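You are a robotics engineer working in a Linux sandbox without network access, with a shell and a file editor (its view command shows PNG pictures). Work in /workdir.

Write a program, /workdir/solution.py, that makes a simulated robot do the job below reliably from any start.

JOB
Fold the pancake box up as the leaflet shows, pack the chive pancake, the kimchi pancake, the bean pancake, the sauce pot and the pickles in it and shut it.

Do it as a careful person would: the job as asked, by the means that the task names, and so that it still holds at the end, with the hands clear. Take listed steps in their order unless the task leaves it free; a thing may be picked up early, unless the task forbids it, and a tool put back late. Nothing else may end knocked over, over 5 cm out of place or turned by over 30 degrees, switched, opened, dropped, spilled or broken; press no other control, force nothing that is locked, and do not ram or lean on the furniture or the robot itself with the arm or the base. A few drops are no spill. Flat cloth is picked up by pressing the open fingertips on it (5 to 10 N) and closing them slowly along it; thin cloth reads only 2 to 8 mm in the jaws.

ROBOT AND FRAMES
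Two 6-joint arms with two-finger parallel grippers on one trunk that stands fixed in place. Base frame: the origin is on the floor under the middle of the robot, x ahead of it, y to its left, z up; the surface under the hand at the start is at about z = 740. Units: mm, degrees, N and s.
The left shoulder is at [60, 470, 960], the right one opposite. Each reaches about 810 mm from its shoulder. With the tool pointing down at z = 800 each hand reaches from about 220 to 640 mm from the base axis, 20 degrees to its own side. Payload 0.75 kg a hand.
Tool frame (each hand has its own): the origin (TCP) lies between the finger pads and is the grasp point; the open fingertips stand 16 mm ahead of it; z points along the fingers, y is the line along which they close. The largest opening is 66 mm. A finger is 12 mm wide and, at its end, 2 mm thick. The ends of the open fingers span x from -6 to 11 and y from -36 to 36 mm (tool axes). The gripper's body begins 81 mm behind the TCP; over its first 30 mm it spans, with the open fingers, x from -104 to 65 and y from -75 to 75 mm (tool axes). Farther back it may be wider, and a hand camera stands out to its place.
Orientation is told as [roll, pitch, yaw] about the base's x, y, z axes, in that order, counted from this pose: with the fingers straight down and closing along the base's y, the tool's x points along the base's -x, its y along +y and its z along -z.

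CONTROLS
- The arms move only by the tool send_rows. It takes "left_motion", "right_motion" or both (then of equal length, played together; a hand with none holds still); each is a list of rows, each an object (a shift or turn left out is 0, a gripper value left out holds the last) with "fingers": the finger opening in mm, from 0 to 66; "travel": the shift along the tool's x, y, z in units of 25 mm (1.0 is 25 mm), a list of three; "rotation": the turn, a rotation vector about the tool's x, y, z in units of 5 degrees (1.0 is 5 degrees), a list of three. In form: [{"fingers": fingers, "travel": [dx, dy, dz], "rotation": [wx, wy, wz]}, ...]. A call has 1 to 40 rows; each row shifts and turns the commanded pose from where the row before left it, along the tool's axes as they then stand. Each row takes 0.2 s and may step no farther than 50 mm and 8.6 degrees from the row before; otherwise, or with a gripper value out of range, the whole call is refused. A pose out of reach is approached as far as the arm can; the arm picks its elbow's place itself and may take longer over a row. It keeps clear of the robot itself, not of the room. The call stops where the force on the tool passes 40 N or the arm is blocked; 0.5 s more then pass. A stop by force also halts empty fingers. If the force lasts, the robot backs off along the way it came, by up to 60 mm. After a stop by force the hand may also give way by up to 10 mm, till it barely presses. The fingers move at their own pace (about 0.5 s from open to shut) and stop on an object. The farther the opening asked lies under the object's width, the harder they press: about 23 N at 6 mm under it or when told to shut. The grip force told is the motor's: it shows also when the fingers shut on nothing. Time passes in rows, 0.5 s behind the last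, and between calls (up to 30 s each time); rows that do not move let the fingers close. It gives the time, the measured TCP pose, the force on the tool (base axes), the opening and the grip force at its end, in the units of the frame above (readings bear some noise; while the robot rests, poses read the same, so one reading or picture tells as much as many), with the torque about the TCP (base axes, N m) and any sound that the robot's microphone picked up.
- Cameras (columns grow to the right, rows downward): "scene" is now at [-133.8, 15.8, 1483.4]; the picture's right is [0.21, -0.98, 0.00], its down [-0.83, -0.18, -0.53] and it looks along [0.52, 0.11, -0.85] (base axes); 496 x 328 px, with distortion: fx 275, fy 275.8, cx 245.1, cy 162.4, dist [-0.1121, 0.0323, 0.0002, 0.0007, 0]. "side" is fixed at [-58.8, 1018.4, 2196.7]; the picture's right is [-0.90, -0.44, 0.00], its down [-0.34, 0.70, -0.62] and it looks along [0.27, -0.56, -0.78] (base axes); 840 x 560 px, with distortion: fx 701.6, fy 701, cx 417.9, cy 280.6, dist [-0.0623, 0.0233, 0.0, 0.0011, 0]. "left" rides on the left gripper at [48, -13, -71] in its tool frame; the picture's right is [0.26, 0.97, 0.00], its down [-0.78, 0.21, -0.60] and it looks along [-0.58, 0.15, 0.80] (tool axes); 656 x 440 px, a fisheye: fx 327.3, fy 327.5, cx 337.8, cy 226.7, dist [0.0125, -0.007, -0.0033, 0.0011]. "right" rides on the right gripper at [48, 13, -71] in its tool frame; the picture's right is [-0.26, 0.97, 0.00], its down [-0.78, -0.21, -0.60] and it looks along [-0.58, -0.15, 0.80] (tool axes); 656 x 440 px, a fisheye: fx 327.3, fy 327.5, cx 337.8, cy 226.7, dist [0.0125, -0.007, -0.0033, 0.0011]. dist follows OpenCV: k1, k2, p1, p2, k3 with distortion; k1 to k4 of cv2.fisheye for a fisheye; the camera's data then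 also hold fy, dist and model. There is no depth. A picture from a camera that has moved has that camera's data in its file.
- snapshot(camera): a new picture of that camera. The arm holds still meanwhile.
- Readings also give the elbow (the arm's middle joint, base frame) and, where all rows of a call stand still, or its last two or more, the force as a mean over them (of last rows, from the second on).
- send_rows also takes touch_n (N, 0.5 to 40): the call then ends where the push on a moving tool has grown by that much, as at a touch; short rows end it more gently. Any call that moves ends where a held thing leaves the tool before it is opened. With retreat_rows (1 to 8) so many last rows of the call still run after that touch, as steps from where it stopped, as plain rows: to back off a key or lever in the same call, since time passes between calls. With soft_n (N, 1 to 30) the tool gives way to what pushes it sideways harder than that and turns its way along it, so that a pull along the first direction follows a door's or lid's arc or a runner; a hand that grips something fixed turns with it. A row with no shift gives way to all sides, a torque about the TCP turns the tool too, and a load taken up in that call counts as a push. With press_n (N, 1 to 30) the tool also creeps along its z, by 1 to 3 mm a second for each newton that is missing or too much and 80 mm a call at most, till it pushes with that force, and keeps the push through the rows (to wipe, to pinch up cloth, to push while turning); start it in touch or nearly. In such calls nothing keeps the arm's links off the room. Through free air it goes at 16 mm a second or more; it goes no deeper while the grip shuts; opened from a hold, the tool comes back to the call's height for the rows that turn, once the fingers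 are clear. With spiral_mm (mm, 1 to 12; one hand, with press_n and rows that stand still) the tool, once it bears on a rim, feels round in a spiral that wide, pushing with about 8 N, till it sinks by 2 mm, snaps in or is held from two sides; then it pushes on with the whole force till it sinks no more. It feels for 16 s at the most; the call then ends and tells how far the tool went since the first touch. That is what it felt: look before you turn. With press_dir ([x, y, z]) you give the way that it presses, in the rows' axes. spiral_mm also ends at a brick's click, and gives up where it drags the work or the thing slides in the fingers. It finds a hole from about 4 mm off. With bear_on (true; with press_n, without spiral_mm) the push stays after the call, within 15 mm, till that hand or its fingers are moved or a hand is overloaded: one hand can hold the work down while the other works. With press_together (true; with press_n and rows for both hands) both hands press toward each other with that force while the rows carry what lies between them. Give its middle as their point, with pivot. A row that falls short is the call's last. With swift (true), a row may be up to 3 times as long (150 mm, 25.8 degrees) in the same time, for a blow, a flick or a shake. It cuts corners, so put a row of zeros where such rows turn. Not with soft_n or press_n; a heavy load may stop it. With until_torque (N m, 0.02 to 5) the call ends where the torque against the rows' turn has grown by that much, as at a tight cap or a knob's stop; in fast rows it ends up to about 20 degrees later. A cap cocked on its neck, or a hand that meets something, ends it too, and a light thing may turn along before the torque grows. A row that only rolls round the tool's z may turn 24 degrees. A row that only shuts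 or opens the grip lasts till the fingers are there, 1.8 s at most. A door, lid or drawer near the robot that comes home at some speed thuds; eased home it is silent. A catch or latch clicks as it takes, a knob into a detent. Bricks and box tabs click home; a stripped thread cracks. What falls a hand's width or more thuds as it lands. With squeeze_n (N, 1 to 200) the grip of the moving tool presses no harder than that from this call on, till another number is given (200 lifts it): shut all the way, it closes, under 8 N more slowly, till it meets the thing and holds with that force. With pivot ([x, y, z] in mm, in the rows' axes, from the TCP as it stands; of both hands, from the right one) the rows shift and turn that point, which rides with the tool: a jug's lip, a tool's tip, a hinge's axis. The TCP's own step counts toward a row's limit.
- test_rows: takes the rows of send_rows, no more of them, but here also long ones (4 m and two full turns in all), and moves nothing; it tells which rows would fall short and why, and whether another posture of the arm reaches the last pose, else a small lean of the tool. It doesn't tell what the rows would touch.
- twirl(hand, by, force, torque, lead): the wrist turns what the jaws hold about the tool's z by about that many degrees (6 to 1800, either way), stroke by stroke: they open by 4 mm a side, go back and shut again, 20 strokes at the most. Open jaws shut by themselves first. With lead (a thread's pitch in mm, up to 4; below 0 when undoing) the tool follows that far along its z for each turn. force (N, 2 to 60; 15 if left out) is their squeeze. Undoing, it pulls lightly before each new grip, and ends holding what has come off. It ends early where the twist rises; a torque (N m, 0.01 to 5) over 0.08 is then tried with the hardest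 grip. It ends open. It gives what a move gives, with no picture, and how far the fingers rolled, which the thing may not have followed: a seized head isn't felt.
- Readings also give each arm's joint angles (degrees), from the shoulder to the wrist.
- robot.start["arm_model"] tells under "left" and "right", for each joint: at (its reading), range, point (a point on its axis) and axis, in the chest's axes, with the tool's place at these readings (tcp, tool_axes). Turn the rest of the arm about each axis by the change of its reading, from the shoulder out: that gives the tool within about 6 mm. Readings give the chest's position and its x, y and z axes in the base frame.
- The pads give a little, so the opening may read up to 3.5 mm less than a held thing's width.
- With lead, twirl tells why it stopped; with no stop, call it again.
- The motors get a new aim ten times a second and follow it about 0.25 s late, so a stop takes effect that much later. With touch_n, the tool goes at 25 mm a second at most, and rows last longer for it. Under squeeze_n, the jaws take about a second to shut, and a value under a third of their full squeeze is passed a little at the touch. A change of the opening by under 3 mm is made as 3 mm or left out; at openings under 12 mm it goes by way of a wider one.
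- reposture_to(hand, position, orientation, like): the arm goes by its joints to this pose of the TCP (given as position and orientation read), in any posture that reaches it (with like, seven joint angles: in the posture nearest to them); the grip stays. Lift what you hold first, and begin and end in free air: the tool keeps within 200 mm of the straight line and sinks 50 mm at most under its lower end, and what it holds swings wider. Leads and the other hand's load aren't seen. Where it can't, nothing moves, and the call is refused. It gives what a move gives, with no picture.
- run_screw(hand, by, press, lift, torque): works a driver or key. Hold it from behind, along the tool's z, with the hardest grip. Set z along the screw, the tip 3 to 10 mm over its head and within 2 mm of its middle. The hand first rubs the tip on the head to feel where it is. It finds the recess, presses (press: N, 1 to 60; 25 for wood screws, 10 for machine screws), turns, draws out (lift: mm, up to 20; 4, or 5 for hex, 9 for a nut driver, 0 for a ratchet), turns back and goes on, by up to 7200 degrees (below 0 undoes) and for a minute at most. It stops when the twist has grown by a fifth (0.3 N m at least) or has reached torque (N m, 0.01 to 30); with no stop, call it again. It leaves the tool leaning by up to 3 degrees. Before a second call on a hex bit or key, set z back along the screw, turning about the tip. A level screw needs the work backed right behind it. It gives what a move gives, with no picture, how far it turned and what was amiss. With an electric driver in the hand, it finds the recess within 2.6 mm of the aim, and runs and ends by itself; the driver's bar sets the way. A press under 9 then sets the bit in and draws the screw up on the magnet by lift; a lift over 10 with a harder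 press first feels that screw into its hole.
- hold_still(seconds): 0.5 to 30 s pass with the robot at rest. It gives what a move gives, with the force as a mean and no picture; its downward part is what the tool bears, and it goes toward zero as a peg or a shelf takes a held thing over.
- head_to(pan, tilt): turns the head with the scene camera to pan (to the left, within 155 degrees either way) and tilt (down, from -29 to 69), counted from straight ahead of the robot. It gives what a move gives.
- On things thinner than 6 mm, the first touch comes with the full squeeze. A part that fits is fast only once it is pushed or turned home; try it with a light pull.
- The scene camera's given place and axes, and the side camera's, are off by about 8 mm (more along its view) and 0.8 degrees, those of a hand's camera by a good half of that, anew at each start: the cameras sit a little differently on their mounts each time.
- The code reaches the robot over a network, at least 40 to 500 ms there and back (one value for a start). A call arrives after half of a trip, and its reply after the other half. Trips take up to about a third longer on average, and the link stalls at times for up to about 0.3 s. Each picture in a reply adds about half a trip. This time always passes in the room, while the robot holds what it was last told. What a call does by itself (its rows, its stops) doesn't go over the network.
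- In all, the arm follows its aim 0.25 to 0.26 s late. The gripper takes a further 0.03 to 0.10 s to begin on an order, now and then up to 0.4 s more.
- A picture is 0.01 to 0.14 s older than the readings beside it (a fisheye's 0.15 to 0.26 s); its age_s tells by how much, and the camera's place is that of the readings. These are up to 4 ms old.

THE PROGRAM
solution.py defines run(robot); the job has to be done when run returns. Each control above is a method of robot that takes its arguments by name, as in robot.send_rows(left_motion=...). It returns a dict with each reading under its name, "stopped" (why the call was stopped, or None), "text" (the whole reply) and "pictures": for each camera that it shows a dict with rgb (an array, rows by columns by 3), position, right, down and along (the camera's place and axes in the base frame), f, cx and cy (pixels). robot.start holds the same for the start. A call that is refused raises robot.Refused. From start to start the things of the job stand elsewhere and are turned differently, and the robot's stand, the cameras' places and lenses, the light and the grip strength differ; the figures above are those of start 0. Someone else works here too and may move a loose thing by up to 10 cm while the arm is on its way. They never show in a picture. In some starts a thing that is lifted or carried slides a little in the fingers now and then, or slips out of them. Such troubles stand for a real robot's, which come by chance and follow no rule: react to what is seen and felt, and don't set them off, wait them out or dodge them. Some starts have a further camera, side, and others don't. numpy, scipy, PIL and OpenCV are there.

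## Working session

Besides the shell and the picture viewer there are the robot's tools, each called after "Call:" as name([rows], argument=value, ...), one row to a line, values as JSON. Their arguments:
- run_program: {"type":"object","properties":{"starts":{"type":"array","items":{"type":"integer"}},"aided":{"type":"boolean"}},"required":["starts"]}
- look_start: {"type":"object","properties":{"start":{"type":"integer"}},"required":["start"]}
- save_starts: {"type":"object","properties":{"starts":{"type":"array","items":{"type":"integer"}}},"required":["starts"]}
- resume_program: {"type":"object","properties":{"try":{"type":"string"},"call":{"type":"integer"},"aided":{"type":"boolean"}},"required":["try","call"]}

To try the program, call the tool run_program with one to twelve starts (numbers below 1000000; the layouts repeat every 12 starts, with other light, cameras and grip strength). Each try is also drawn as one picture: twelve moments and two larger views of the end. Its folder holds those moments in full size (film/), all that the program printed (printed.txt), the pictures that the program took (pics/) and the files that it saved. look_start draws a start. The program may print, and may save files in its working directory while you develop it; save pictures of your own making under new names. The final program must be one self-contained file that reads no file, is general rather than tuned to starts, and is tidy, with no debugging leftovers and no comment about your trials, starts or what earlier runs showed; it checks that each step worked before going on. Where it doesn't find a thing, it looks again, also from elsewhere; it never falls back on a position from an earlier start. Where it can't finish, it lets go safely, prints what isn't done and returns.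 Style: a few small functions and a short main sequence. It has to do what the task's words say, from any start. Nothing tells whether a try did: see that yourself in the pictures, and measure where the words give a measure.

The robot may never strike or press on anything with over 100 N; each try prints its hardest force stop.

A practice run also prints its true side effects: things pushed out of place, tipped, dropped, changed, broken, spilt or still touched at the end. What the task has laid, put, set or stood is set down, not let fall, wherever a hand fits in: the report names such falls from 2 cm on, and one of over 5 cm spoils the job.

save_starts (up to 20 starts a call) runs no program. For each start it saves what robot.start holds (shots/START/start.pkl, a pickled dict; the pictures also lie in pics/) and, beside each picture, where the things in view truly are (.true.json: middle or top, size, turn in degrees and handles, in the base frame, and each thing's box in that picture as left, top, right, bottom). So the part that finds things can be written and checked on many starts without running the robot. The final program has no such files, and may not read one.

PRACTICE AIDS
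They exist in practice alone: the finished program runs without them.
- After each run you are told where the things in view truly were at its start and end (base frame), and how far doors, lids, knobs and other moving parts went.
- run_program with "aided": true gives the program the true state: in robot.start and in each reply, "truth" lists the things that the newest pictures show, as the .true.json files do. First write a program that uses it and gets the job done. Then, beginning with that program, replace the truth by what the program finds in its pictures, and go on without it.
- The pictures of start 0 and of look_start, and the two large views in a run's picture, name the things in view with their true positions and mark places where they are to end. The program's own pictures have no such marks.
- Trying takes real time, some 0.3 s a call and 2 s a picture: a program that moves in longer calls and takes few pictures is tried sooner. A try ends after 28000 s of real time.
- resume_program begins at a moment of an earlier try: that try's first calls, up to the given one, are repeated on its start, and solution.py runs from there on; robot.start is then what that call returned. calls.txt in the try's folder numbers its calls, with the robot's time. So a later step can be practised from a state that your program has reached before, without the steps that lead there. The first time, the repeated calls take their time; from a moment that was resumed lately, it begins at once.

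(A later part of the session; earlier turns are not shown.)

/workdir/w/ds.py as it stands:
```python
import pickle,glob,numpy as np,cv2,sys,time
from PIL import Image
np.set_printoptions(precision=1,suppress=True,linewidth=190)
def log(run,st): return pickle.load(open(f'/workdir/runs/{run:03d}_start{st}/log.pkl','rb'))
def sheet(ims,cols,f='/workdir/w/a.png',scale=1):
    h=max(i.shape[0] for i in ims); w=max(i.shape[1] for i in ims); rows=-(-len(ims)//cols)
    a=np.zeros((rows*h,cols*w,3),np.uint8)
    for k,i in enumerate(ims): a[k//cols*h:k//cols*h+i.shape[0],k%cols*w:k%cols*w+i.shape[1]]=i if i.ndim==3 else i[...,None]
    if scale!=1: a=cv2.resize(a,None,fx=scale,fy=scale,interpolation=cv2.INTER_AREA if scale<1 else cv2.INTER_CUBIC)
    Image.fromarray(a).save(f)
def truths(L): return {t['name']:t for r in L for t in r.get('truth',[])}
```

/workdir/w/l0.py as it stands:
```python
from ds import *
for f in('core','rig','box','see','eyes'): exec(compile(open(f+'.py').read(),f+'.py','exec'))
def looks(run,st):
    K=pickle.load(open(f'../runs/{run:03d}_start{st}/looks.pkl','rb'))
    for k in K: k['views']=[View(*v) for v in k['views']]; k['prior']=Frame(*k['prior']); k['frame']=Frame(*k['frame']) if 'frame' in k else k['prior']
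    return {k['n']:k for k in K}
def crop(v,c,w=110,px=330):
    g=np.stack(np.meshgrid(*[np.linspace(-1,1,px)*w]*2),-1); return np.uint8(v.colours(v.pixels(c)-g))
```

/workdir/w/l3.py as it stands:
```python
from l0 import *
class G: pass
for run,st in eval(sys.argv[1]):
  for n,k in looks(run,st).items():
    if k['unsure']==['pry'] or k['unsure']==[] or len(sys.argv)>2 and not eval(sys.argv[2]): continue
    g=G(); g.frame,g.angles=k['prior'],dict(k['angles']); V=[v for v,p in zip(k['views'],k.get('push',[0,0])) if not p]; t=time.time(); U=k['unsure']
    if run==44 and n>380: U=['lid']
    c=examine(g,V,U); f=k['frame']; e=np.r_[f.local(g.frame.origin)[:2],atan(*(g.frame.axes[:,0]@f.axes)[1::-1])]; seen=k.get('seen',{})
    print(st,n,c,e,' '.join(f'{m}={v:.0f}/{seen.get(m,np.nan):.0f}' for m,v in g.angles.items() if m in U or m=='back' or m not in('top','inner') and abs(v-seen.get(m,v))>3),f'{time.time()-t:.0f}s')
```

Call:
run_program(starts=[108,103,110,104,106,101], aided=true)

```text
start 108: the program ran to its end; ended at 1078 s after 426 calls; force stops 9, the hardest at 53 N; side effects: jeon box is still touched; picture: runs/045_start108/film.png
truly, at the start (base frame, mm): pancake box middle [394.0, 90.0, 741.0], turned 166.0 degrees; chive pancake middle [299.0, 345.0, 748.0], turned -34.0 degrees; pancake box inside top [394.0, 88.0, 743.0], turned 166.0 degrees; kimchi pancake middle [505.0, 437.0, 748.0], turned 110.0 degrees; bean pancake middle [571.0, 309.0, 748.0], turned 143.0 degrees; sauce pot middle [379.0, -353.0, 752.0], turned -25.0 degrees; pickles middle [524.0, -291.0, 752.0], turned -49.0 degrees; pancake box back wall middle [365.0, -28.0, 741.0], turned to -0.0 degrees (shut 90.0, open 0.0); pancake box lid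 middle [337.0, -140.0, 741.0], turned to 0.0 degrees (shut 90.0, open 0.0); pancake box right back ear middle [243.0, 3.0, 741.0], turned to 0.0 degrees (shut 90.0, open 0.0); pancake box right lid wing middle [224.0, -115.0, 741.0], turned to 0.0 degrees (shut 90.0, open 0.0); pancake box left back ear middle [487.0, -58.0, 741.0], turned to 0.0 degrees (shut 90.0, open 0.0); pancake box left lid wing middle [448.0, -171.0, 741.0], turned to 0.0 degrees (shut 90.0, open 0.0); pancake box lid flap middle [310.0, -247.0, 741.0], turned to 0.0 degrees (shut 90.0, open 0.0); pancake box right side middle [272.0, 120.0, 741.0], turned to 0.0 degrees (shut 90.0, open 0.0); pancake box left side middle [516.0, 59.0, 741.0], turned to 0.0 degrees (shut 90.0, open 0.0)
truly, at the end (base frame, mm): pancake box middle [404.0, -8.0, 741.0], turned 180.0 degrees; chive pancake middle [299.0, 345.0, 748.0], turned -34.0 degrees; pancake box inside top [404.0, -10.0, 743.0], turned 180.0 degrees; kimchi pancake middle [505.0, 437.0, 748.0], turned 110.0 degrees; bean pancake middle [571.0, 309.0, 748.0], turned 143.0 degrees; sauce pot middle [481.0, -432.0, 752.0], turned -34.0 degrees; pickles middle [591.0, -401.0, 752.0], turned -59.0 degrees; pancake box left back ear middle [480.0, -101.0, 767.0], turned to 92.0 degrees (shut 90.0, open 0.0); pancake box back wall middle [404.0, -129.0, 742.0], turned to 0.0 degrees (shut 90.0, open 0.0); pancake box left side middle [507.0, -8.0, 766.0], turned to 87.0 degrees (shut 90.0, open 0.0); pancake box right back ear middle [328.0, -100.0, 767.0], turned to 91.9 degrees (shut 90.0, open 0.0); pancake box right side middle [302.0, -8.0, 766.0], turned to 86.7 degrees (shut 90.0, open 0.0); pancake box inner wall middle [405.0, 135.0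, 784.0], turned to 15.0 degrees (shut 90.0, open 0.0); pancake box left front ear middle [478.0, 88.0, 767.0], turned to 83.8 degrees (shut 90.0, open 0.0); pancake box front wall middle [405.0, 112.0, 748.0], turned to 15.3 degrees (shut 90.0, open 0.0); pancake box right front ear middle [331.0, 89.0, 767.0], turned to 82.6 degrees (shut 90.0, open 0.0)
truly, parts that move: pancake box back wall turns from 90 (shut) to 0 (open) degrees: -0 at the start, -1.7 to 0.1 on the way, 0 at the end; pancake box lid turns from 90 (shut) to 0 (open) degrees: 0 at the start, -0.1 to 0.1 on the way, 0 at the end; pancake box right back ear turns from 90 (shut) to 0 (open) degrees: 0 at the start, -27.9 to 159.7 on the way, 91.9 at the end; pancake box right lid wing turns from 90 (shut) to 0 (open) degrees: 0 at the start, 0 to 0.1 on the way, 0.1 at the end; pancake box left back ear turns from 90 (shut) to 0 (open) degrees: 0 at the start, -27.9 to 160 on the way, 92 at the end; pancake box left lid wing turns from 90 (shut) to 0 (open) degrees: 0 at the start, 0 to 0 on the way, 0 at the end; pancake box lid flap turns from 90 (shut) to 0 (open) degrees: 0 at the start, 0 to 0 on the way, 0 at the end; pancake box right side turns from 90 (shut) to 0 (open) degrees: 0 at the start, 0 to 146.5 on the way, 86.7 at the end
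lock TROUBLE the box's front does not stay folded

start 103: the program ran to its end; ended at 1457 s after 632 calls; force stops 0; side effects: none; picture: runs/045_start103/film.png
truly, at the start (base frame, mm): pancake box middle [477.0, -37.0, 741.0], turned 20.0 degrees; chive pancake middle [349.0, 373.0, 748.0], turned -29.0 degrees; pancake box inside top [476.0, -35.0, 743.0], turned 20.0 degrees; kimchi pancake middle [580.0, 500.0, 748.0], turned -153.0 degrees; bean pancake middle [636.0, 223.0, 748.0], turned -170.0 degrees; sauce pot middle [712.0, -292.0, 752.0], turned 151.0 degrees; pickles middle [528.0, -303.0, 752.0], turned 162.0 degrees; pancake box left side middle [359.0, -80.0, 741.0], turned to 0.0 degrees (shut 90.0, open 0.0); pancake box left back ear middle [317.0, 32.0, 741.0], turned to 0.0 degrees (shut 90.0, open 0.0); pancake box left lid wing middle [285.0, 148.0, 741.0], turned to 0.0 degrees (shut 90.0, open 0.0); pancake box lid middle [395.0, 185.0, 741.0], turned to 0.0 degrees (shut 90.0, open 0.0); pancake box lid flap middle [356.0, 289.0, 741.0], turned to 0.0 degrees (shut 90.0, open 0.0); pancake box left front ear middle [401.0, -195.0, 741.0], turned to -0.0 degrees (shut 90.0, open 0.0); pancake box back wall middle [435.0, 77.0, 741.0], turned to -0.0 degrees (shut 90.0, open 0.0); pancake box right lid wing middle [502.0, 228.0, 741.0], turned to 0.0 degrees (shut 90.0, open 0.0); pancake box front wall middle [519.0, -150.0, 741.0], turned to -0.0 degrees (shut 90.0, open 0.0)
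truly, at the end (base frame, mm): pancake box middle [397.0, 2.0, 741.0], turned -1.0 degrees; chive pancake middle [434.0, 28.0, 751.0], turned -91.0 degrees; pancake box inside top [397.0, 3.0, 743.0], turned -1.0 degrees; kimchi pancake middle [352.0, 33.0, 751.0], turned 89.0 degrees; bean pancake middle [392.0, -45.0, 751.0], turned 120.0 degrees; sauce pot middle [712.0, -292.0, 752.0], turned 151.0 degrees; pickles middle [528.0, -303.0, 752.0], turned 162.0 degrees; pancake box wall top middle [396.0, -92.0, 790.0], turned to 85.3 degrees (shut 90.0, open 0.0); pancake box inner wall middle [396.0, -88.0, 766.0], turned to 93.9 degrees (shut 90.0, open 0.0); pancake box front wall middle [395.0, -95.0, 766.0], turned to 89.4 degrees (shut 90.0, open 0.0); pancake box right front ear middle [468.0, -93.0, 766.0], turned to 89.6 degrees (shut 90.0, open 0.0); pancake box left lid wing middle [303.0, 224.0, 812.0], turned to 86.3 degrees (shut 90.0, open 0.0); pancake box left front ear middle [323.0, -91.0, 766.0], turned to 89.6 degrees (shut 90.0, open 0.0); pancake box right side middle [499.0, 0.0, 766.0], turned to 89.6 degrees (shut 90.0, open 0.0); pancake box lid flap middle [402.0, 311.0, 852.0], turned to 60.8 degrees (shut 90.0, open 0.0); pancake box left side middle [295.0, 3.0, 766.0], turned to 88.9 degrees (shut 90.0, open 0.0)
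truly, parts that move: pancake box left side turns from 90 (shut) to 0 (open) degrees: 0 at the start, 0 to 145.8 on the way, 88.9 at the end; pancake box left back ear turns from 90 (shut) to 0 (open) degrees: 0 at the start, -26.7 to 164.4 on the way, 96.4 at the end; pancake box left lid wing turns from 90 (shut) to 0 (open) degrees: 0 at the start, -0.2 to 147.2 on the way, 86.3 at the end; pancake box lid turns from 90 (shut) to 0 (open) degrees: 0 at the start, 0 to 19.1 on the way, 9.2 at the end; pancake box lid flap turns from 90 (shut) to 0 (open) degrees: 0 at the start, -15.3 to 115.8 on the way, 60.8 at the end; pancake box left front ear turns from 90 (shut) to 0 (open) degrees: -0 at the start, -26.7 to 142.2 on the way, 89.6 at the end; pancake box back wall turns from 90 (shut) to 0 (open) degrees: -0 at the start, -0 to 73.9 on the way, 15.9 at the end; pancake box right lid wing turns from 90 (shut) to 0 (open) degrees: 0 at the start, -0.3 to 170.7 on the way, 102.1 at the end
bean TROUBLE the bean pancake is not to be seen

start 110: the program ran to its end; ended at 1872 s after 715 calls; force stops 0; side effects: none; picture: runs/045_start110/film.png
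truly, at the start (base frame, mm): pancake box middle [401.0, 91.0, 741.0], turned 151.0 degrees; chive pancake middle [344.0, 363.0, 748.0], turned 100.0 degrees; pancake box inside top [400.0, 89.0, 743.0], turned 151.0 degrees; kimchi pancake middle [463.0, 398.0, 748.0], turned 125.0 degrees; bean pancake middle [577.0, 325.0, 748.0], turned 36.0 degrees; sauce pot middle [457.0, -281.0, 752.0], turned -26.0 degrees; pickles middle [509.0, -423.0, 752.0], turned -104.0 degrees; pancake box inner wall middle [487.0, 244.0, 741.0], turned to 0.0 degrees (shut 90.0, open 0.0); pancake box wall top middle [473.0, 220.0, 741.0], turned to -0.0 degrees (shut 90.0, open 0.0); pancake box front wall middle [460.0, 196.0, 741.0], turned to -0.0 degrees (shut 90.0, open 0.0); pancake box right front ear middle [351.0, 259.0, 741.0], turned to -0.0 degrees (shut 90.0, open 0.0); pancake box back wall middle [342.0, -15.0, 741.0], turned to -0.0 degrees (shut 90.0, open 0.0); pancake box lid middle [286.0, -116.0, 741.0], turned to 0.0 degrees (shut 90.0, open 0.0); pancake box left front ear middle [570.0, 136.0, 741.0], turned to -0.0 degrees (shut 90.0, open 0.0); pancake box left back ear middle [452.0, -75.0, 741.0], turned to 0.0 degrees (shut 90.0, open 0.0); pancake box left lid wing middle [386.0, -175.0, 741.0], turned to 0.0 degrees (shut 90.0, open 0.0)
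truly, at the end (base frame, mm): pancake box middle [404.0, 0.0, 741.0], turned 177.0 degrees; chive pancake middle [446.0, 27.0, 751.0], turned 87.0 degrees; pancake box inside top [404.0, -2.0, 743.0], turned 177.0 degrees; kimchi pancake middle [365.0, 32.0, 751.0], turned 87.0 degrees; bean pancake middle [579.0, 318.0, 748.0], turned 43.0 degrees; sauce pot middle [591.0, -402.0, 752.0], turned -46.0 degrees; pickles middle [509.0, -423.0, 752.0], turned -104.0 degrees; pancake box lid flap middle [388.0, -310.0, 851.0], turned to 58.2 degrees (shut 90.0, open 0.0); pancake box right lid wing middle [297.0, -216.0, 809.0], turned to 92.5 degrees (shut 90.0, open 0.0); pancake box lid middle [392.0, -226.0, 791.0], turned to 16.2 degrees (shut 90.0, open 0.0); pancake box left front ear middle [481.0, 89.0, 766.0], turned to 89.6 degrees (shut 90.0, open 0.0); pancake box left lid wing middle [486.0, -226.0, 809.0], turned to 100.2 degrees (shut 90.0, open 0.0); pancake box wall top middle [409.0, 93.0, 790.0], turned to 84.4 degrees (shut 90.0, open 0.0); pancake box front wall middle [409.0, 96.0, 766.0], turned to 89.4 degrees (shut 90.0, open 0.0); pancake box inner wall middle [408.0, 89.0, 767.0], turned to 94.7 degrees (shut 90.0, open 0.0); pancake box right front ear middle [336.0, 97.0, 766.0], turned to 89.6 degrees (shut 90.0, open 0.0)
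truly, parts that move: pancake box inner wall turns from 90 (shut) to 0 (open) degrees: 0 at the start, 0 to 109.1 on the way, 94.7 at the end; pancake box wall top turns from 90 (shut) to 0 (open) degrees: -0 at the start, -0.3 to 97.6 on the way, 84.4 at the end; pancake box front wall turns from 90 (shut) to 0 (open) degrees: -0 at the start, -0 to 90.5 on the way, 89.4 at the end; pancake box right front ear turns from 90 (shut) to 0 (open) degrees: -0 at the start, -43.9 to 144.2 on the way, 89.6 at the end; pancake box back wall turns from 90 (shut) to 0 (open) degrees: -0 at the start, -0 to 69.3 on the way, 10.2 at the end; pancake box lid turns from 90 (shut) to 0 (open) degrees: 0 at the start, 0 to 23.3 on the way, 16.2 at the end; pancake box left front ear turns from 90 (shut) to 0 (open) degrees: -0 at the start, -62.5 to 151.3 on the way, 89.6 at the end; pancake box left back ear turns from 90 (shut) to 0 (open) degrees: 0 at the start, -62.5 to 171 on the way, 98.7 at the end
bean TROUBLE the bean pancake does not get into the box

start 104: the program crashed; ended at 1461 s after 474 calls; force stops 2, the hardest at 40 N; side effects: none; picture: runs/045_start104/film.png
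truly, at the start (base frame, mm): pancake box middle [432.0, 35.0, 741.0], turned 169.0 degrees; chive pancake middle [371.0, 399.0, 748.0], turned 118.0 degrees; pancake box inside top [432.0, 33.0, 743.0], turned 169.0 degrees; kimchi pancake middle [689.0, 287.0, 748.0], turned 85.0 degrees; bean pancake middle [307.0, 266.0, 748.0], turned 117.0 degrees; sauce pot middle [382.0, -555.0, 752.0], turned 65.0 degrees; pickles middle [558.0, -542.0, 752.0], turned -23.0 degrees; pancake box right lid wing middle [274.0, -178.0, 741.0], turned to 0.0 degrees (shut 90.0, open 0.0); pancake box right front ear middle [332.0, 179.0, 741.0], turned to -0.0 degrees (shut 90.0, open 0.0); pancake box lid middle [388.0, -197.0, 741.0], turned to 0.0 degrees (shut 90.0, open 0.0); pancake box right back ear middle [286.0, -59.0, 741.0], turned to 0.0 degrees (shut 90.0, open 0.0); pancake box back wall middle [410.0, -83.0, 741.0], turned to -0.0 degrees (shut 90.0, open 0.0); pancake box right side middle [309.0, 59.0, 741.0], turned to 0.0 degrees (shut 90.0, open 0.0); pancake box front wall middle [455.0, 154.0, 741.0], turned to -0.0 degrees (shut 90.0, open 0.0); pancake box lid flap middle [367.0, -306.0, 741.0], turned to 0.0 degrees (shut 90.0, open 0.0); pancake box wall top middle [460.0, 181.0, 741.0], turned to -0.0 degrees (shut 90.0, open 0.0)
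truly, at the end (base frame, mm): pancake box middle [389.0, -1.0, 741.0], turned 179.0 degrees; chive pancake middle [371.0, 399.0, 748.0], turned 118.0 degrees; pancake box inside top [389.0, -3.0, 743.0], turned 179.0 degrees; kimchi pancake middle [689.0, 287.0, 748.0], turned 85.0 degrees; bean pancake middle [307.0, 266.0, 748.0], turned 117.0 degrees; sauce pot middle [382.0, -555.0, 752.0], turned 65.0 degrees; pickles middle [558.0, -542.0, 752.0], turned -23.0 degrees; pancake box inner wall middle [391.0, 88.0, 767.0], turned to 98.0 degrees (shut 90.0, open 0.0); pancake box front wall middle [391.0, 95.0, 766.0], turned to 89.5 degrees (shut 90.0, open 0.0); pancake box wall top middle [391.0, 92.0, 790.0], turned to 81.0 degrees (shut 90.0, open 0.0); pancake box left side middle [490.0, -4.0, 766.0], turned to 91.2 degrees (shut 90.0, open 0.0); pancake box right side middle [287.0, 1.0, 766.0], turned to 90.1 degrees (shut 90.0, open 0.0); pancake box left front ear middle [462.0, 90.0, 765.0], turned to 89.6 degrees (shut 90.0, open 0.0); pancake box right front ear middle [318.0, 94.0, 765.0], turned to 89.6 degrees (shut 90.0, open 0.0); pancake box left back ear middle [461.0, -93.0, 765.0], turned to 96.7 degrees (shut 90.0, open 0.0); pancake box right back ear middle [312.0, -90.0, 765.0], turned to 96.2 degrees (shut 90.0, open 0.0)
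truly, parts that move: pancake box right lid wing turns from 90 (shut) to 0 (open) degrees: 0 at the start, -0.3 to 157 on the way, 84.2 at the end; pancake box right front ear turns from 90 (shut) to 0 (open) degrees: -0 at the start, -58.7 to 145 on the way, 89.6 at the end; pancake box lid turns from 90 (shut) to 0 (open) degrees: 0 at the start, -3.1 to 13.5 on the way, 13.4 at the end; pancake box right back ear turns from 90 (shut) to 0 (open) degrees: 0 at the start, -58.7 to 167.3 on the way, 96.2 at the end; pancake box back wall turns from 90 (shut) to 0 (open) degrees: -0 at the start, -0.4 to 90.7 on the way, 38.1 at the end; pancake box right side turns from 90 (shut) to 0 (open) degrees: 0 at the start, 0 to 154.7 on the way, 90.1 at the end; pancake box front wall turns from 90 (shut) to 0 (open) degrees: -0 at the start, -0 to 90.5 on the way, 89.5 at the end; pancake box lid flap turns from 90 (shut) to 0 (open) degrees: 0 at the start, -21.4 to 1.8 on the way, -5.8 at the end
solution.py:998: RuntimeWarning: divide by zero encountered in scalar divide
  rig.say(f'slip {(rig.reached(arm).at - lift[-1].at) @ lift[-1].push / (arm.push @ arm.compliance() @ arm.push):.2f}')  #DEV
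Traceback (most recent call last):
  File "solution.py", line 1639, in run
    g.step=name; f(g,*args); g.mark(name)
                 ~^^^^^^^^^
  File "solution.py", line 1260, in fold_wing
    crease(rig, rig.back, name, 84, pin_for_lid, lambda extra: squeeze(rig, name, 156 + extra / 2))
    ~~~~~~^^^^^^^^^^^^^^^^^^^^^^^^^^^^^^^^^^^^^^^^^^^^^^^^^^^^^^^^^^^^^^^^^^^^^^^^^^^^^^^^^^^^^^^^^
  File "solution.py", line 972, in crease
    look(rig, name)
    ~~~~^^^^^^^^^^^
  File "solution.py", line 886, in look
    agreeing = examine(rig, views, unsure)
  File "solution.py", line 877, in examine
    agreeing = sweep(rig, views, name)
  File "solution.py", line 863, in sweep
    sweep(rig, views, parent)
    ~~~~~^^^^^^^^^^^^^^^^^^^^
  File "solution.py", line 870, in sweep
    rig.angles = max(({**rig.angles, **trial} for trial in trials), key=ribs if name.endswith(" ear") else outline)
                 ~~~^^^^^^^^^^^^^^^^^^^^^^^^^^^^^^^^^^^^^^^^^^^^^^^^^^^^^^^^^^^^^^^^^^^^^^^^^^^^^^^^^^^^^^^^^^^^^^^
  File "solution.py", line 857, in outline
    found = sum(len(np.unique(sight(view, shape, 3)[1] // 7, axis=0)) for view in views)
  File "solution.py", line 857, in <genexpr>
    found = sum(len(np.unique(sight(view, shape, 3)[1] // 7, axis=0)) for view in views)
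                              ~~~~~^^^^^^^^^^^^^^^^
  File "solution.py", line 556, in sight
    colours = np.mean([view.colours(spots + k * normals[:, None, ::-1] * [1, -1]) for k in range(-2, 3)], 0)
                       ~~~~~~~~~~~~^^^^^^^^^^^^^^^^^^^^^^^^^^^^^^^^^^^^^^^^^^^^^^
  File "solution.py", line 452, in colours
    return cv2.remap(self.picture["rgb"].astype(np.float32), pixels.astype(np.float32), None, cv2.INTER_LINEAR)
           ~~~~~~~~~^^^^^^^^^^^^^^^^^^^^^^^^^^^^^^^^^^^^^^^^^^^^^^^^^^^^^^^^^^^^^^^^^^^^^^^^^^^^^^^^^^^^^^^^^^^
cv2.error: OpenCV(4.12.0) /io/opencv/modules/imgproc/src/imgwarp.cpp:1703: error: (-215:Assertion failed) !_map1.empty() in function 'remap'

start 106: the program ran to its end; ended at 909 s after 402 calls; force stops 3, the hardest at 45 N; side effects: jeon box is still touched; picture: runs/045_start106/film.png
truly, at the start (base frame, mm): pancake box middle [453.0, -8.0, 741.0], turned 16.0 degrees; chive pancake middle [312.0, 405.0, 748.0], turned -102.0 degrees; pancake box inside top [452.0, -6.0, 743.0], turned 16.0 degrees; kimchi pancake middle [444.0, 515.0, 748.0], turned 45.0 degrees; bean pancake middle [661.0, 292.0, 748.0], turned -160.0 degrees; sauce pot middle [323.0, -331.0, 752.0], turned 71.0 degrees; pickles middle [537.0, -418.0, 752.0], turned 75.0 degrees; pancake box left front ear middle [365.0, -160.0, 741.0], turned to -0.0 degrees (shut 90.0, open 0.0); pancake box left side middle [332.0, -42.0, 741.0], turned to 0.0 degrees (shut 90.0, open 0.0); pancake box lid middle [389.0, 220.0, 741.0], turned to 0.0 degrees (shut 90.0, open 0.0); pancake box front wall middle [485.0, -124.0, 741.0], turned to -0.0 degrees (shut 90.0, open 0.0); pancake box back wall middle [420.0, 109.0, 741.0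], turned to -0.0 degrees (shut 90.0, open 0.0); pancake box right lid wing middle [499.0, 254.0, 741.0], turned to 0.0 degrees (shut 90.0, open 0.0); pancake box lid flap middle [359.0, 327.0, 741.0], turned to 0.0 degrees (shut 90.0, open 0.0); pancake box left lid wing middle [276.0, 192.0, 741.0], turned to 0.0 degrees (shut 90.0, open 0.0); pancake box wall top middle [493.0, -150.0, 741.0], turned to -0.0 degrees (shut 90.0, open 0.0)
truly, at the end (base frame, mm): pancake box middle [400.0, 1.0, 741.0], turned 1.0 degrees; chive pancake middle [331.0, 583.0, 748.0], turned 21.0 degrees; pancake box inside top [400.0, 3.0, 743.0], turned 1.0 degrees; kimchi pancake middle [461.0, 534.0, 748.0], turned 11.0 degrees; bean pancake middle [661.0, 292.0, 748.0], turned -160.0 degrees; sauce pot middle [323.0, -331.0, 752.0], turned 71.0 degrees; pickles middle [537.0, -418.0, 752.0], turned 75.0 degrees; pancake box right back ear middle [472.0, 94.0, 766.0], turned to 93.6 degrees (shut 90.0, open 0.0); pancake box back wall middle [397.0, 122.0, 742.0], turned to 0.0 degrees (shut 90.0, open 0.0); pancake box right side middle [501.0, 3.0, 766.0], turned to 89.5 degrees (shut 90.0, open 0.0); pancake box left back ear middle [323.0, 93.0, 766.0], turned to 89.7 degrees (shut 90.0, open 0.0); pancake box left side middle [298.0, -1.0, 766.0], turned to 89.1 degrees (shut 90.0, open 0.0); pancake box inner wall middle [402.0, -139.0, 783.0], turned to 40.5 degrees (shut 90.0, open 0.0); pancake box right front ear middle [474.0, -93.0, 766.0], turned to 86.2 degrees (shut 90.0, open 0.0); pancake box left front ear middle [329.0, -96.0, 766.0], turned to 84.8 degrees (shut 90.0, open 0.0); pancake box front wall middle [402.0, -119.0, 748.0], turned to 15.4 degrees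 (shut 90.0, open 0.0)
truly, parts that move: pancake box left front ear turns from 90 (shut) to 0 (open) degrees: -0 at the start, -49.9 to 148.8 on the way, 84.8 at the end; pancake box left side turns from 90 (shut) to 0 (open) degrees: 0 at the start, 0 to 152.1 on the way, 89.1 at the end; pancake box lid turns from 90 (shut) to 0 (open) degrees: 0 at the start, -0.1 to 0.1 on the way, 0 at the end; pancake box front wall turns from 90 (shut) to 0 (open) degrees: -0 at the start, -0 to 89.5 on the way, 15.4 at the end; pancake box back wall turns from 90 (shut) to 0 (open) degrees: -0 at the start, -0.2 to 0.7 on the way, 0 at the end; pancake box right lid wing turns from 90 (shut) to 0 (open) degrees: 0 at the start, 0 to 0 on the way, 0 at the end; pancake box lid flap turns from 90 (shut) to 0 (open) degrees: 0 at the start, 0 to 0 on the way, 0 at the end; pancake box left lid wing turns from 90 (shut) to 0 (open) degrees: 0 at the start, 0 to 0 on the way, 0 at the end
lock TROUBLE the box's front does not stay folded

start 101: the program ran to its end; ended at 1350 s after 452 calls; force stops 0; side effects: jeon box is still touched; picture: runs/045_start101/film.png
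truly, at the start (base frame, mm): pancake box middle [456.0, 66.0, 741.0], turned 172.0 degrees; chive pancake middle [299.0, 294.0, 748.0], turned -92.0 degrees; pancake box inside top [456.0, 64.0, 743.0], turned 172.0 degrees; kimchi pancake middle [375.0, 423.0, 748.0], turned 53.0 degrees; bean pancake middle [636.0, 299.0, 748.0], turned -131.0 degrees; sauce pot middle [422.0, -376.0, 752.0], turned -51.0 degrees; pickles middle [496.0, -473.0, 752.0], turned -131.0 degrees; pancake box inner wall middle [482.0, 239.0, 741.0], turned to 0.0 degrees (shut 90.0, open 0.0); pancake box right front ear middle [350.0, 205.0, 741.0], turned to -0.0 degrees (shut 90.0, open 0.0); pancake box wall top middle [478.0, 212.0, 741.0], turned to -0.0 degrees (shut 90.0, open 0.0); pancake box front wall middle [474.0, 185.0, 741.0], turned to -0.0 degrees (shut 90.0, open 0.0); pancake box right side middle [332.0, 84.0, 741.0], turned to 0.0 degrees (shut 90.0, open 0.0); pancake box left front ear middle [598.0, 168.0, 741.0], turned to -0.0 degrees (shut 90.0, open 0.0); pancake box right back ear middle [314.0, -35.0, 741.0], turned to 0.0 degrees (shut 90.0, open 0.0); pancake box right lid wing middle [306.0, -154.0, 741.0], turned to 0.0 degrees (shut 90.0, open 0.0); pancake box lid middle [421.0, -168.0, 741.0], turned to 0.0 degrees (shut 90.0, open 0.0)
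truly, at the end (base frame, mm): pancake box middle [400.0, 1.0, 741.0], turned -180.0 degrees; chive pancake middle [299.0, 294.0, 748.0], turned -92.0 degrees; pancake box inside top [400.0, 0.0, 743.0], turned -180.0 degrees; kimchi pancake middle [375.0, 423.0, 748.0], turned 53.0 degrees; bean pancake middle [636.0, 299.0, 748.0], turned -131.0 degrees; sauce pot middle [428.0, -520.0, 752.0], turned -71.0 degrees; pickles middle [496.0, -473.0, 752.0], turned -131.0 degrees; pancake box right side middle [298.0, 1.0, 766.0], turned to 89.9 degrees (shut 90.0, open 0.0); pancake box left side middle [501.0, 1.0, 766.0], turned to 90.2 degrees (shut 90.0, open 0.0); pancake box inner wall middle [399.0, 104.0, 790.0], turned to 63.4 degrees (shut 90.0, open 0.0); pancake box front wall middle [399.0, 113.0, 760.0], turned to 50.8 degrees (shut 90.0, open 0.0); pancake box right front ear middle [327.0, 96.0, 766.0], turned to 87.2 degrees (shut 90.0, open 0.0); pancake box left front ear middle [472.0, 96.0, 765.0], turned to 87.4 degrees (shut 90.0, open 0.0); pancake box left back ear middle [474.0, -89.0, 765.0], turned to 97.0 degrees (shut 90.0, open 0.0); pancake box right back ear middle [325.0, -90.0, 766.0], turned to 93.6 degrees (shut 90.0, open 0.0); pancake box back wall middle [400.0, -117.0, 753.0], turned to 27.9 degrees (shut 90.0, open 0.0)
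truly, parts that move: pancake box inner wall turns from 90 (shut) to 0 (open) degrees: 0 at the start, -1.4 to 109.5 on the way, 63.4 at the end; pancake box right front ear turns from 90 (shut) to 0 (open) degrees: -0 at the start, -52.7 to 144.1 on the way, 87.2 at the end; pancake box wall top turns from 90 (shut) to 0 (open) degrees: -0 at the start, -0 to 97.7 on the way, 70 at the end; pancake box front wall turns from 90 (shut) to 0 (open) degrees: -0 at the start, -0 to 90 on the way, 50.8 at the end; pancake box right side turns from 90 (shut) to 0 (open) degrees: 0 at the start, 0 to 153 on the way, 89.9 at the end; pancake box left front ear turns from 90 (shut) to 0 (open) degrees: -0 at the start, -68.1 to 150.3 on the way, 87.4 at the end; pancake box right back ear turns from 90 (shut) to 0 (open) degrees: 0 at the start, -52.7 to 162.7 on the way, 93.6 at the end; pancake box right lid wing turns from 90 (shut) to 0 (open) degrees: 0 at the start, 0 to 165.5 on the way, 79 at the end
nwing TROUBLE the box's near wing does not stay folded
```

```bash
cd /workdir/w; cd ../runs; for s in 108 103 110 104 106 101; do echo "--$s"; grep -E 'look\[|RESC|slip|STOP|==' 045_start$s/notes.txt | sed '/== front/q' | sed -E 's/^[0-9]+ //; s/look\[[0-9]+\] *$//; s/ t=[0-9]+//; s/(far|near) /\1/g; s/near/n/g; s/far/f/g; s/(b)ack ear|(f)ront ear/\1\2e/g; s/side/s/g; s/look//' | grep . | tr '\n' ';'; echo; done
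```

```text
--108
== start;== clear;slip -0.03;[122] ns=87/86 nfe=-18/-13 nbe=-17/-13;== ns;[295] nfe=-18/-13;[308] nfe=-17/-13;slip -0.00 box -2,0,2,0;[162] nfe=-17/-13 fs=87/87 ffe=-18/-13 fbe=-17/-13;== fs;[301] ffe=-18/-13;[161] ffe=-18/-13;[153] ffe=-18/-13 fbe=94/92;== bfear;[147] ffe=-18/-13;[167] nbe=93/92 ffe=-18/-13;== bn;[143] ffe=86/84;== ffear;[134] nfe=84/83;== fn;slip 0.82;slip 0.23;[151] front=47/47;== front;
--103
== start;== clear;slip 0.11 box 3,-2,-1,0;[139] ns=86/86 nfe=-18/-12 nbe=-17/-12;== ns;[269] nfe=-18/-12 nbe=-17/-12;[204] nfe=-18/-12 nbe=-17/-12;[108] nbe=-17/-12;slip -0.02 box -1,0,2,0;[109] nbe=-17/-12 fs=88/88;== fs;[268] nfe=-18/-12 nbe=-17/-12;[142] nfe=-18/-12 nbe=-16/-12;[148] nfe=-17/-12 fbe=92/91;== bfear;[141] nfe=-17/-12;[134] nfe=-18/-12 nbe=89/88;[124] nfe=-18/-12 nbe=98/97;== bn;[117] nfe=-18/-12;[109] nfe=-18/-12 ffe=86/85 box 1,2,1,0;== ffear box 1,2,1,0;[95] nfe=-17/-12;[102] nfe=82/81;== fn;slip 0.98;slip 0.40;[123] front=48/45;== front;
--110
== start;== clear;[34]  box 1,-9,5,0;  RESCUE frame;slip -0.01;[141] ns=89/89 box 1,3,0,0;== ns box 1,3,0,0;slip -0.01;[159] fs=91/91 ffe=-18/-30 fbe=-18/-30;== fs;[312] ffe=-18/-30 fbe=-18/-30;[157] ffe=-18/-30 fbe=-18/-30;[163] ffe=-18/-30 fbe=99/99 box 1,2,1,0;== bfear box 1,2,1,0;[156] ffe=-18/-30 box 1,2,1,0;[83] ns=69/77 nbe=87/90 ffe=-18/-30 box -6,1,-1,0;  RESCUE frame;[157] nbe=96/95 ffe=-18/-30;== bn;[312] ffe=-18/-30;[137] ffe=-18/-30;[143] ffe=89/87;== ffear;[130] nfe=85/83;== fn;slip 0.84;slip 0.87;slip 0.81;[140] front=1/1;slip 0.67;slip 0.91;slip 0.96;[149] front=48/47;== front;
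--104
== start;== clear;  STOP 73 stopped in row 7 (left hand): the force on the tool passed its limit at 40 N (the readings;slip inf box 5,0,-2,0;slip 1.04 box 29,-5,1,0;slip 1.05 box 32,-6,1,0;[23] ns=88/-0 nfe=-18/0 nbe=-18/0 box 35,-7,0,0;  RESCUE frame;  RESCUE ns;[280] nfe=-18/0 nbe=-18/0;[131] nfe=-18/0 nbe=-18/0 box 1,2,0,0;slip 0.13 box 5,-1,-2,0;[61] ns=48/42 nfe=-18/0 nbe=-18/0 box 1,2,-2,0;[138] ns=91/91 nfe=-18/-30 nbe=-18/-30 box 1,2,0,0;== ns box 1,2,0,0;[251] nfe=-18/-30 nbe=-18/-30;[227] nfe=-18/-30 nbe=-18/-30;[129] nbe=-18/-30;  STOP 168 stopped in row 10 (left hand): the force on the tool passed its limit at 40 N (the reading;slip -inf box -3,0,1,0;[51] nbe=-18/-30 fs=100/-0 ffe=-18/0 fbe=-18/0 box -22,1,0,0;  RESCUE frame;  RESCUE fs;[193] nfe=-18/-30 nbe=-18/-30;[108] nbe=-18/-30 ffe=-18/0 fbe=-18/0 box 2,1,0,0;slip -0.04;[101] nbe=-18/-30 fs=93/93 ffe=-18/-38 fbe=-18/-38 box 2,1,0,0;== fs box 2,1,0,0;[227] nfe=-18/-30 nbe=-18/-30 ffe=-18/-38 fbe=-18/-38;[118] nfe=-18/-30 nbe=-18/-30 ffe=-18/-38 fbe=-18/-38 box 2,1,0,0;[120] nfe=-18/-30 nbe=-18/-30 ffe=-18/-38 fbe=96/97 box 1,2,0,0;== bfear box 1,2,0,0;[122] nfe=-18/-30 nbe=-18/-30 ffe=-18/-38;[141] nfe=-19/-28 nbe=98/97 ffe=-18/-38 box 2,1,0,0;== bnbox 2,1,0,0;[107] nfe=-19/-28 ffe=-18/-38;[113] nfe=-19/-28 ffe=90/88;== ffear;[101] nfe=-19/-28;[48] ns=101/92 nfe=85/84 box 6,0,1,0;  RESCUE frame;== fn;[9] ns=101/73 box -5,14,-7,0;  RESCUE frame;slip 0.54;slip 0.90;slip 0.94;[119] ns=101/73 front=48/47;== front;
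--106
== start;== clear;[41]  box -2,-3,6,0;[11]  box 0,-2,6,0;slip 1.00 box 7,-8,3,0;slip 0.33 box 7,-8,3,0;[32] ns=62/43 nfe=-18/0 nbe=-18/0 box 6,-5,2,0;  RESCUE frame;  RESCUE ns;[147] ns=89/89 nfe=-18/-25 nbe=-18/-25;== ns;[281] nfe=-18/-25 nbe=-18/-25;[281] nfe=-18/-25 nbe=-18/-25;[134] nbe=-18/-25 box 0,2,-1,0;slip 0.01 box -3,1,1,0;[107] nfe=-19/-25 fs=89/89 ffe=-18/-23;== fs;[211] nfe=-19/-25 nbe=-18/-25 ffe=-18/-23;[145] nfe=-19/-25 nbe=-18/-25 ffe=-18/-23;[142] nfe=-19/-25 nbe=-18/-25 ffe=-18/-22 fbe=95/94;== bfear;[130] nfe=-19/-25 nbe=-18/-25 ffe=-18/-22;[158] nfe=-19/-24 nbe=91/90 ffe=-18/-22;== bn;[115] nfe=-19/-24 ffe=-18/-22;[124] nfe=-20/-24 ffe=89/86;== ffear;[116] nfe=-20/-24;[21] nfe=87/85 box -3,6,6,0;  RESCUE frame;== fn;slip 0.96;slip 0.91;slip 0.54 box 1,2,-1,0;[132] front=47/45 box 2,0,-1,0;== front box 2,0,-1,0;
--101
== start;== clear;slip -0.02;[148] ns=91/90 nfe=-18/-26 nbe=-18/-26;== ns;[256] nfe=-18/-26 nbe=-18/-26;[222] nfe=-18/-26 nbe=-18/-26;[124] nbe=-18/-26;slip -0.05;[101] nbe=-18/-26 fs=91/92 ffe=-18/-33 fbe=-18/-33;== fs;[223] nfe=-18/-26 nbe=-18/-26 ffe=-18/-33 fbe=-18/-33;[120] nfe=-18/-26 nbe=-18/-26 ffe=-18/-33 fbe=-18/-33;[128] nfe=-18/-26 nbe=-18/-26 ffe=-18/-33 fbe=98/97;== bfear;[126] nfe=-18/-26 nbe=-18/-26 ffe=-18/-33;[136] nfe=-18/-26 nbe=95/94 ffe=-18/-33;== bn;[107] nfe=-18/-26 ffe=-18/-33;[109] nfe=-18/-26 ffe=89/87;== ffear;[96] nfe=-18/-26;[50] nfe=75/74 box -5,3,3,0;  RESCUE frame;[85] nfe=84/83 box -2,0,1,0;== fnbox -2,0,1,0;slip 0.92;slip 0.35;[126] front=48/46;== front;
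```

```bash
cd /workdir/runs; for s in 108 106 101; do echo "--$s"; sed -n '/== fnear/,/== lock/p' 045_start$s/notes.txt | grep -v slip | cut -c1-110 | head -21; done; cd ../w; python3 - <<'E'
from ds import *
import re
for s in(108,103,110,104,106,101):
    L=log(45,s); N={int(l.split()[0]):l.split()[1] for l in open(f'../runs/045_start{s}/notes.txt') if l[0].isdigit() and 'slip' not in l}; o=[]
    for r in L:
        if r['step']=='front' and (N.get(r['n']) in('lift','up','==') or N.get(r['n']-1)=='lift'):
            T={t['name'][12:]:t.get('now') for t in r['truth']}; o.append(N.get(r['n'],'rel')+' '+'/'.join(f'{T[k]:.0f}' if k in T else '?' for k in('front wall','wall top','inner wall')))
    print(s,*o,sep='; ')
E
```

```text
--108
260 == fnear t=628
262 place 9 0.5 box 1,-2,0,0
268 look[137] 
274 in e -1,0,1 P 0,9,-2 F 4,-5,0 g66
275 lift e -11,13,1 P 0,9,-2 F 5,5,-4 g66
277 in e -1,0,1 P 0,9,-2 F 4,-3,0 g66
278 lift e -3,3,-1 P 0,9,-2 F 6,1,-5 g66
281 up e -2,1,0 P 0,3,0 F -4,-9,1 g30
285 look[151] front=47/47
285 == front t=704
291 up e 0,3,2 P 0,3,0 F -4,-7,0 g28
292 over e 1,9,26 P 0,-2,-2 F -12,-9,36 g32
    293 stops so far: 1, the hardest at 53 N
  STOP 293 stopped in row 3 (left hand): the force on the tool passed its limit at 53 N (the readings
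293 down e 0,0,0 P 0,0,0 F -1,-2,4 g30
    294 stops so far: 2, the hardest at 53 N
  STOP 294 stopped in row 28 (left hand): the force on the tool passed its limit at 48 N (the reading
294 shut e 0,0,0 P 0,0,0 F -1,-1,6 g0 box 11,14,1,0
    295 stops so far: 3, the hardest at 53 N
  STOP 295 stopped in row 31 (left hand): the force on the tool passed its limit at 40 N (the reading
    296 stops so far: 3, the hardest at 53 N
--106
262 == fnear t=572
264 place 9 4.4 box 2,-2,0,0
268 drag e 1,2,-2 P 4,-2,-9 F -6,2,4 g0 box 1,-4,1,0
268 drag e -2,-1,-1 P -1,-4,-9 F 7,8,4 g0 box 1,-4,1,0
272 look[240] 
272 place 4 2.0
279 look[134] 
285 in e 1,0,1 P 0,9,-2 F 2,-6,3 g66
286 lift e -10,16,1 P 0,9,-2 F 6,5,-4 g66
288 in e 2,0,0 P 0,9,-2 F 3,-5,0 g66
289 lift e -10,14,0 P 0,9,-2 F 2,2,-4 g66
291 in e 1,1,1 P 0,9,-2 F 5,-5,1 g66 box 1,2,-1,0
292 lift e -4,9,0 P 0,9,-2 F 6,2,-4 g66 box 1,2,-1,0
295 up e 2,1,0 P 0,3,0 F -5,-9,1 g31 box 1,2,-1,0
299 look[132] front=47/45 box 2,0,-1,0
299 == front t=668 box 2,0,-1,0
304 up e -2,3,2 P 0,3,0 F -2,-6,2 g27 box 2,0,-1,0
305 over e -1,-1,5 P 0,-2,-2 F -1,0,10 g32 box 2,0,-1,0
  STOP 306 stopped in row 5 (right hand): the held thing left the tool; the commanded pose is now the
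307 down e 1,0,12 P 0,0,-5 F 2,3,6 g28 box 2,0,0,0
308 shut e 0,4,11 P 0,0,0 F 8,10,-8 g18
--101
244 == fnear t=607 box -2,0,1,0
246 place 17 1.1 box -1,-3,1,0
250 drag e -4,0,-2 P 2,-3,-9 F -3,2,3 g0 box -1,-2,1,0
250 drag e -3,-1,-1 P 1,-4,-9 F 2,8,4 g0 box -1,-2,1,0
254 look[264] 
254 place 1 0.7
261 look[112] 
267 in e 2,0,1 P 0,9,-2 F 3,-5,-1 g66
268 lift e -9,14,0 P 0,9,-2 F 4,3,-3 g66
270 in e 1,1,1 P 0,9,-2 F 5,-4,0 g66
271 lift e 0,6,1 P 0,9,-2 F 9,2,-3 g66
274 up e 0,2,0 P 0,3,0 F -5,-8,1 g31
278 look[126] front=48/46
278 == front t=701
284 up e 2,2,3 P 0,3,0 F -5,-7,0 g27
285 over e 2,1,5 P 0,-2,-2 F 0,2,8 g33
  STOP 286 stopped in row 9 (left hand): the held thing left the tool; the commanded pose is now the 
286 down e 0,1,0 P 0,0,-5 F 0,-1,1 g28
287 shut e 1,1,2 P 0,0,0 F 7,11,-10 g8
295 press e -2,-3,-3 P 0,0,-26 F 1,0,30 g0
298 look[86] near back ear=90/94 far back ear=90/97 front=88/90
108; lift 1/-0/-0; rel 1/-0/-0; lift 26/12/11; rel 10/1/1; up 90/7/6; == 47/1/1
103; lift 0/3/-2; rel 0/3/-2; lift 26/17/10; rel 10/6/1; up 88/12/6; == 45/6/1
110; lift 0/-0/0; rel 0/-0/0; lift 0/-0/-0; rel 0/-0/-0; lift 0/-0/0; rel 0/-0/0; up 1/0/?; lift 33/11/10; rel 14/1/1; lift 39/7/6; rel 17/1/1; lift 40/6/5; rel 19/1/1; up 90/7/6; == 47/1/1
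104; lift 32/10/9; rel 13/1/1; lift 38/7/6; rel 16/1/1; lift 38/6/5; rel 18/1/1; up 90/8/6; == 47/1/1
106; lift 0/-0/-0; rel 0/-0/-0; lift 2/0/-1; rel 2/0/-1; lift 30/12/9; rel 12/3/1; up 88/8/6; == 45/3/1
101; lift 2/0/-1; rel 2/0/-1; lift 27/14/10; rel 10/3/1; up 89/9/6; == 46/3/1
```

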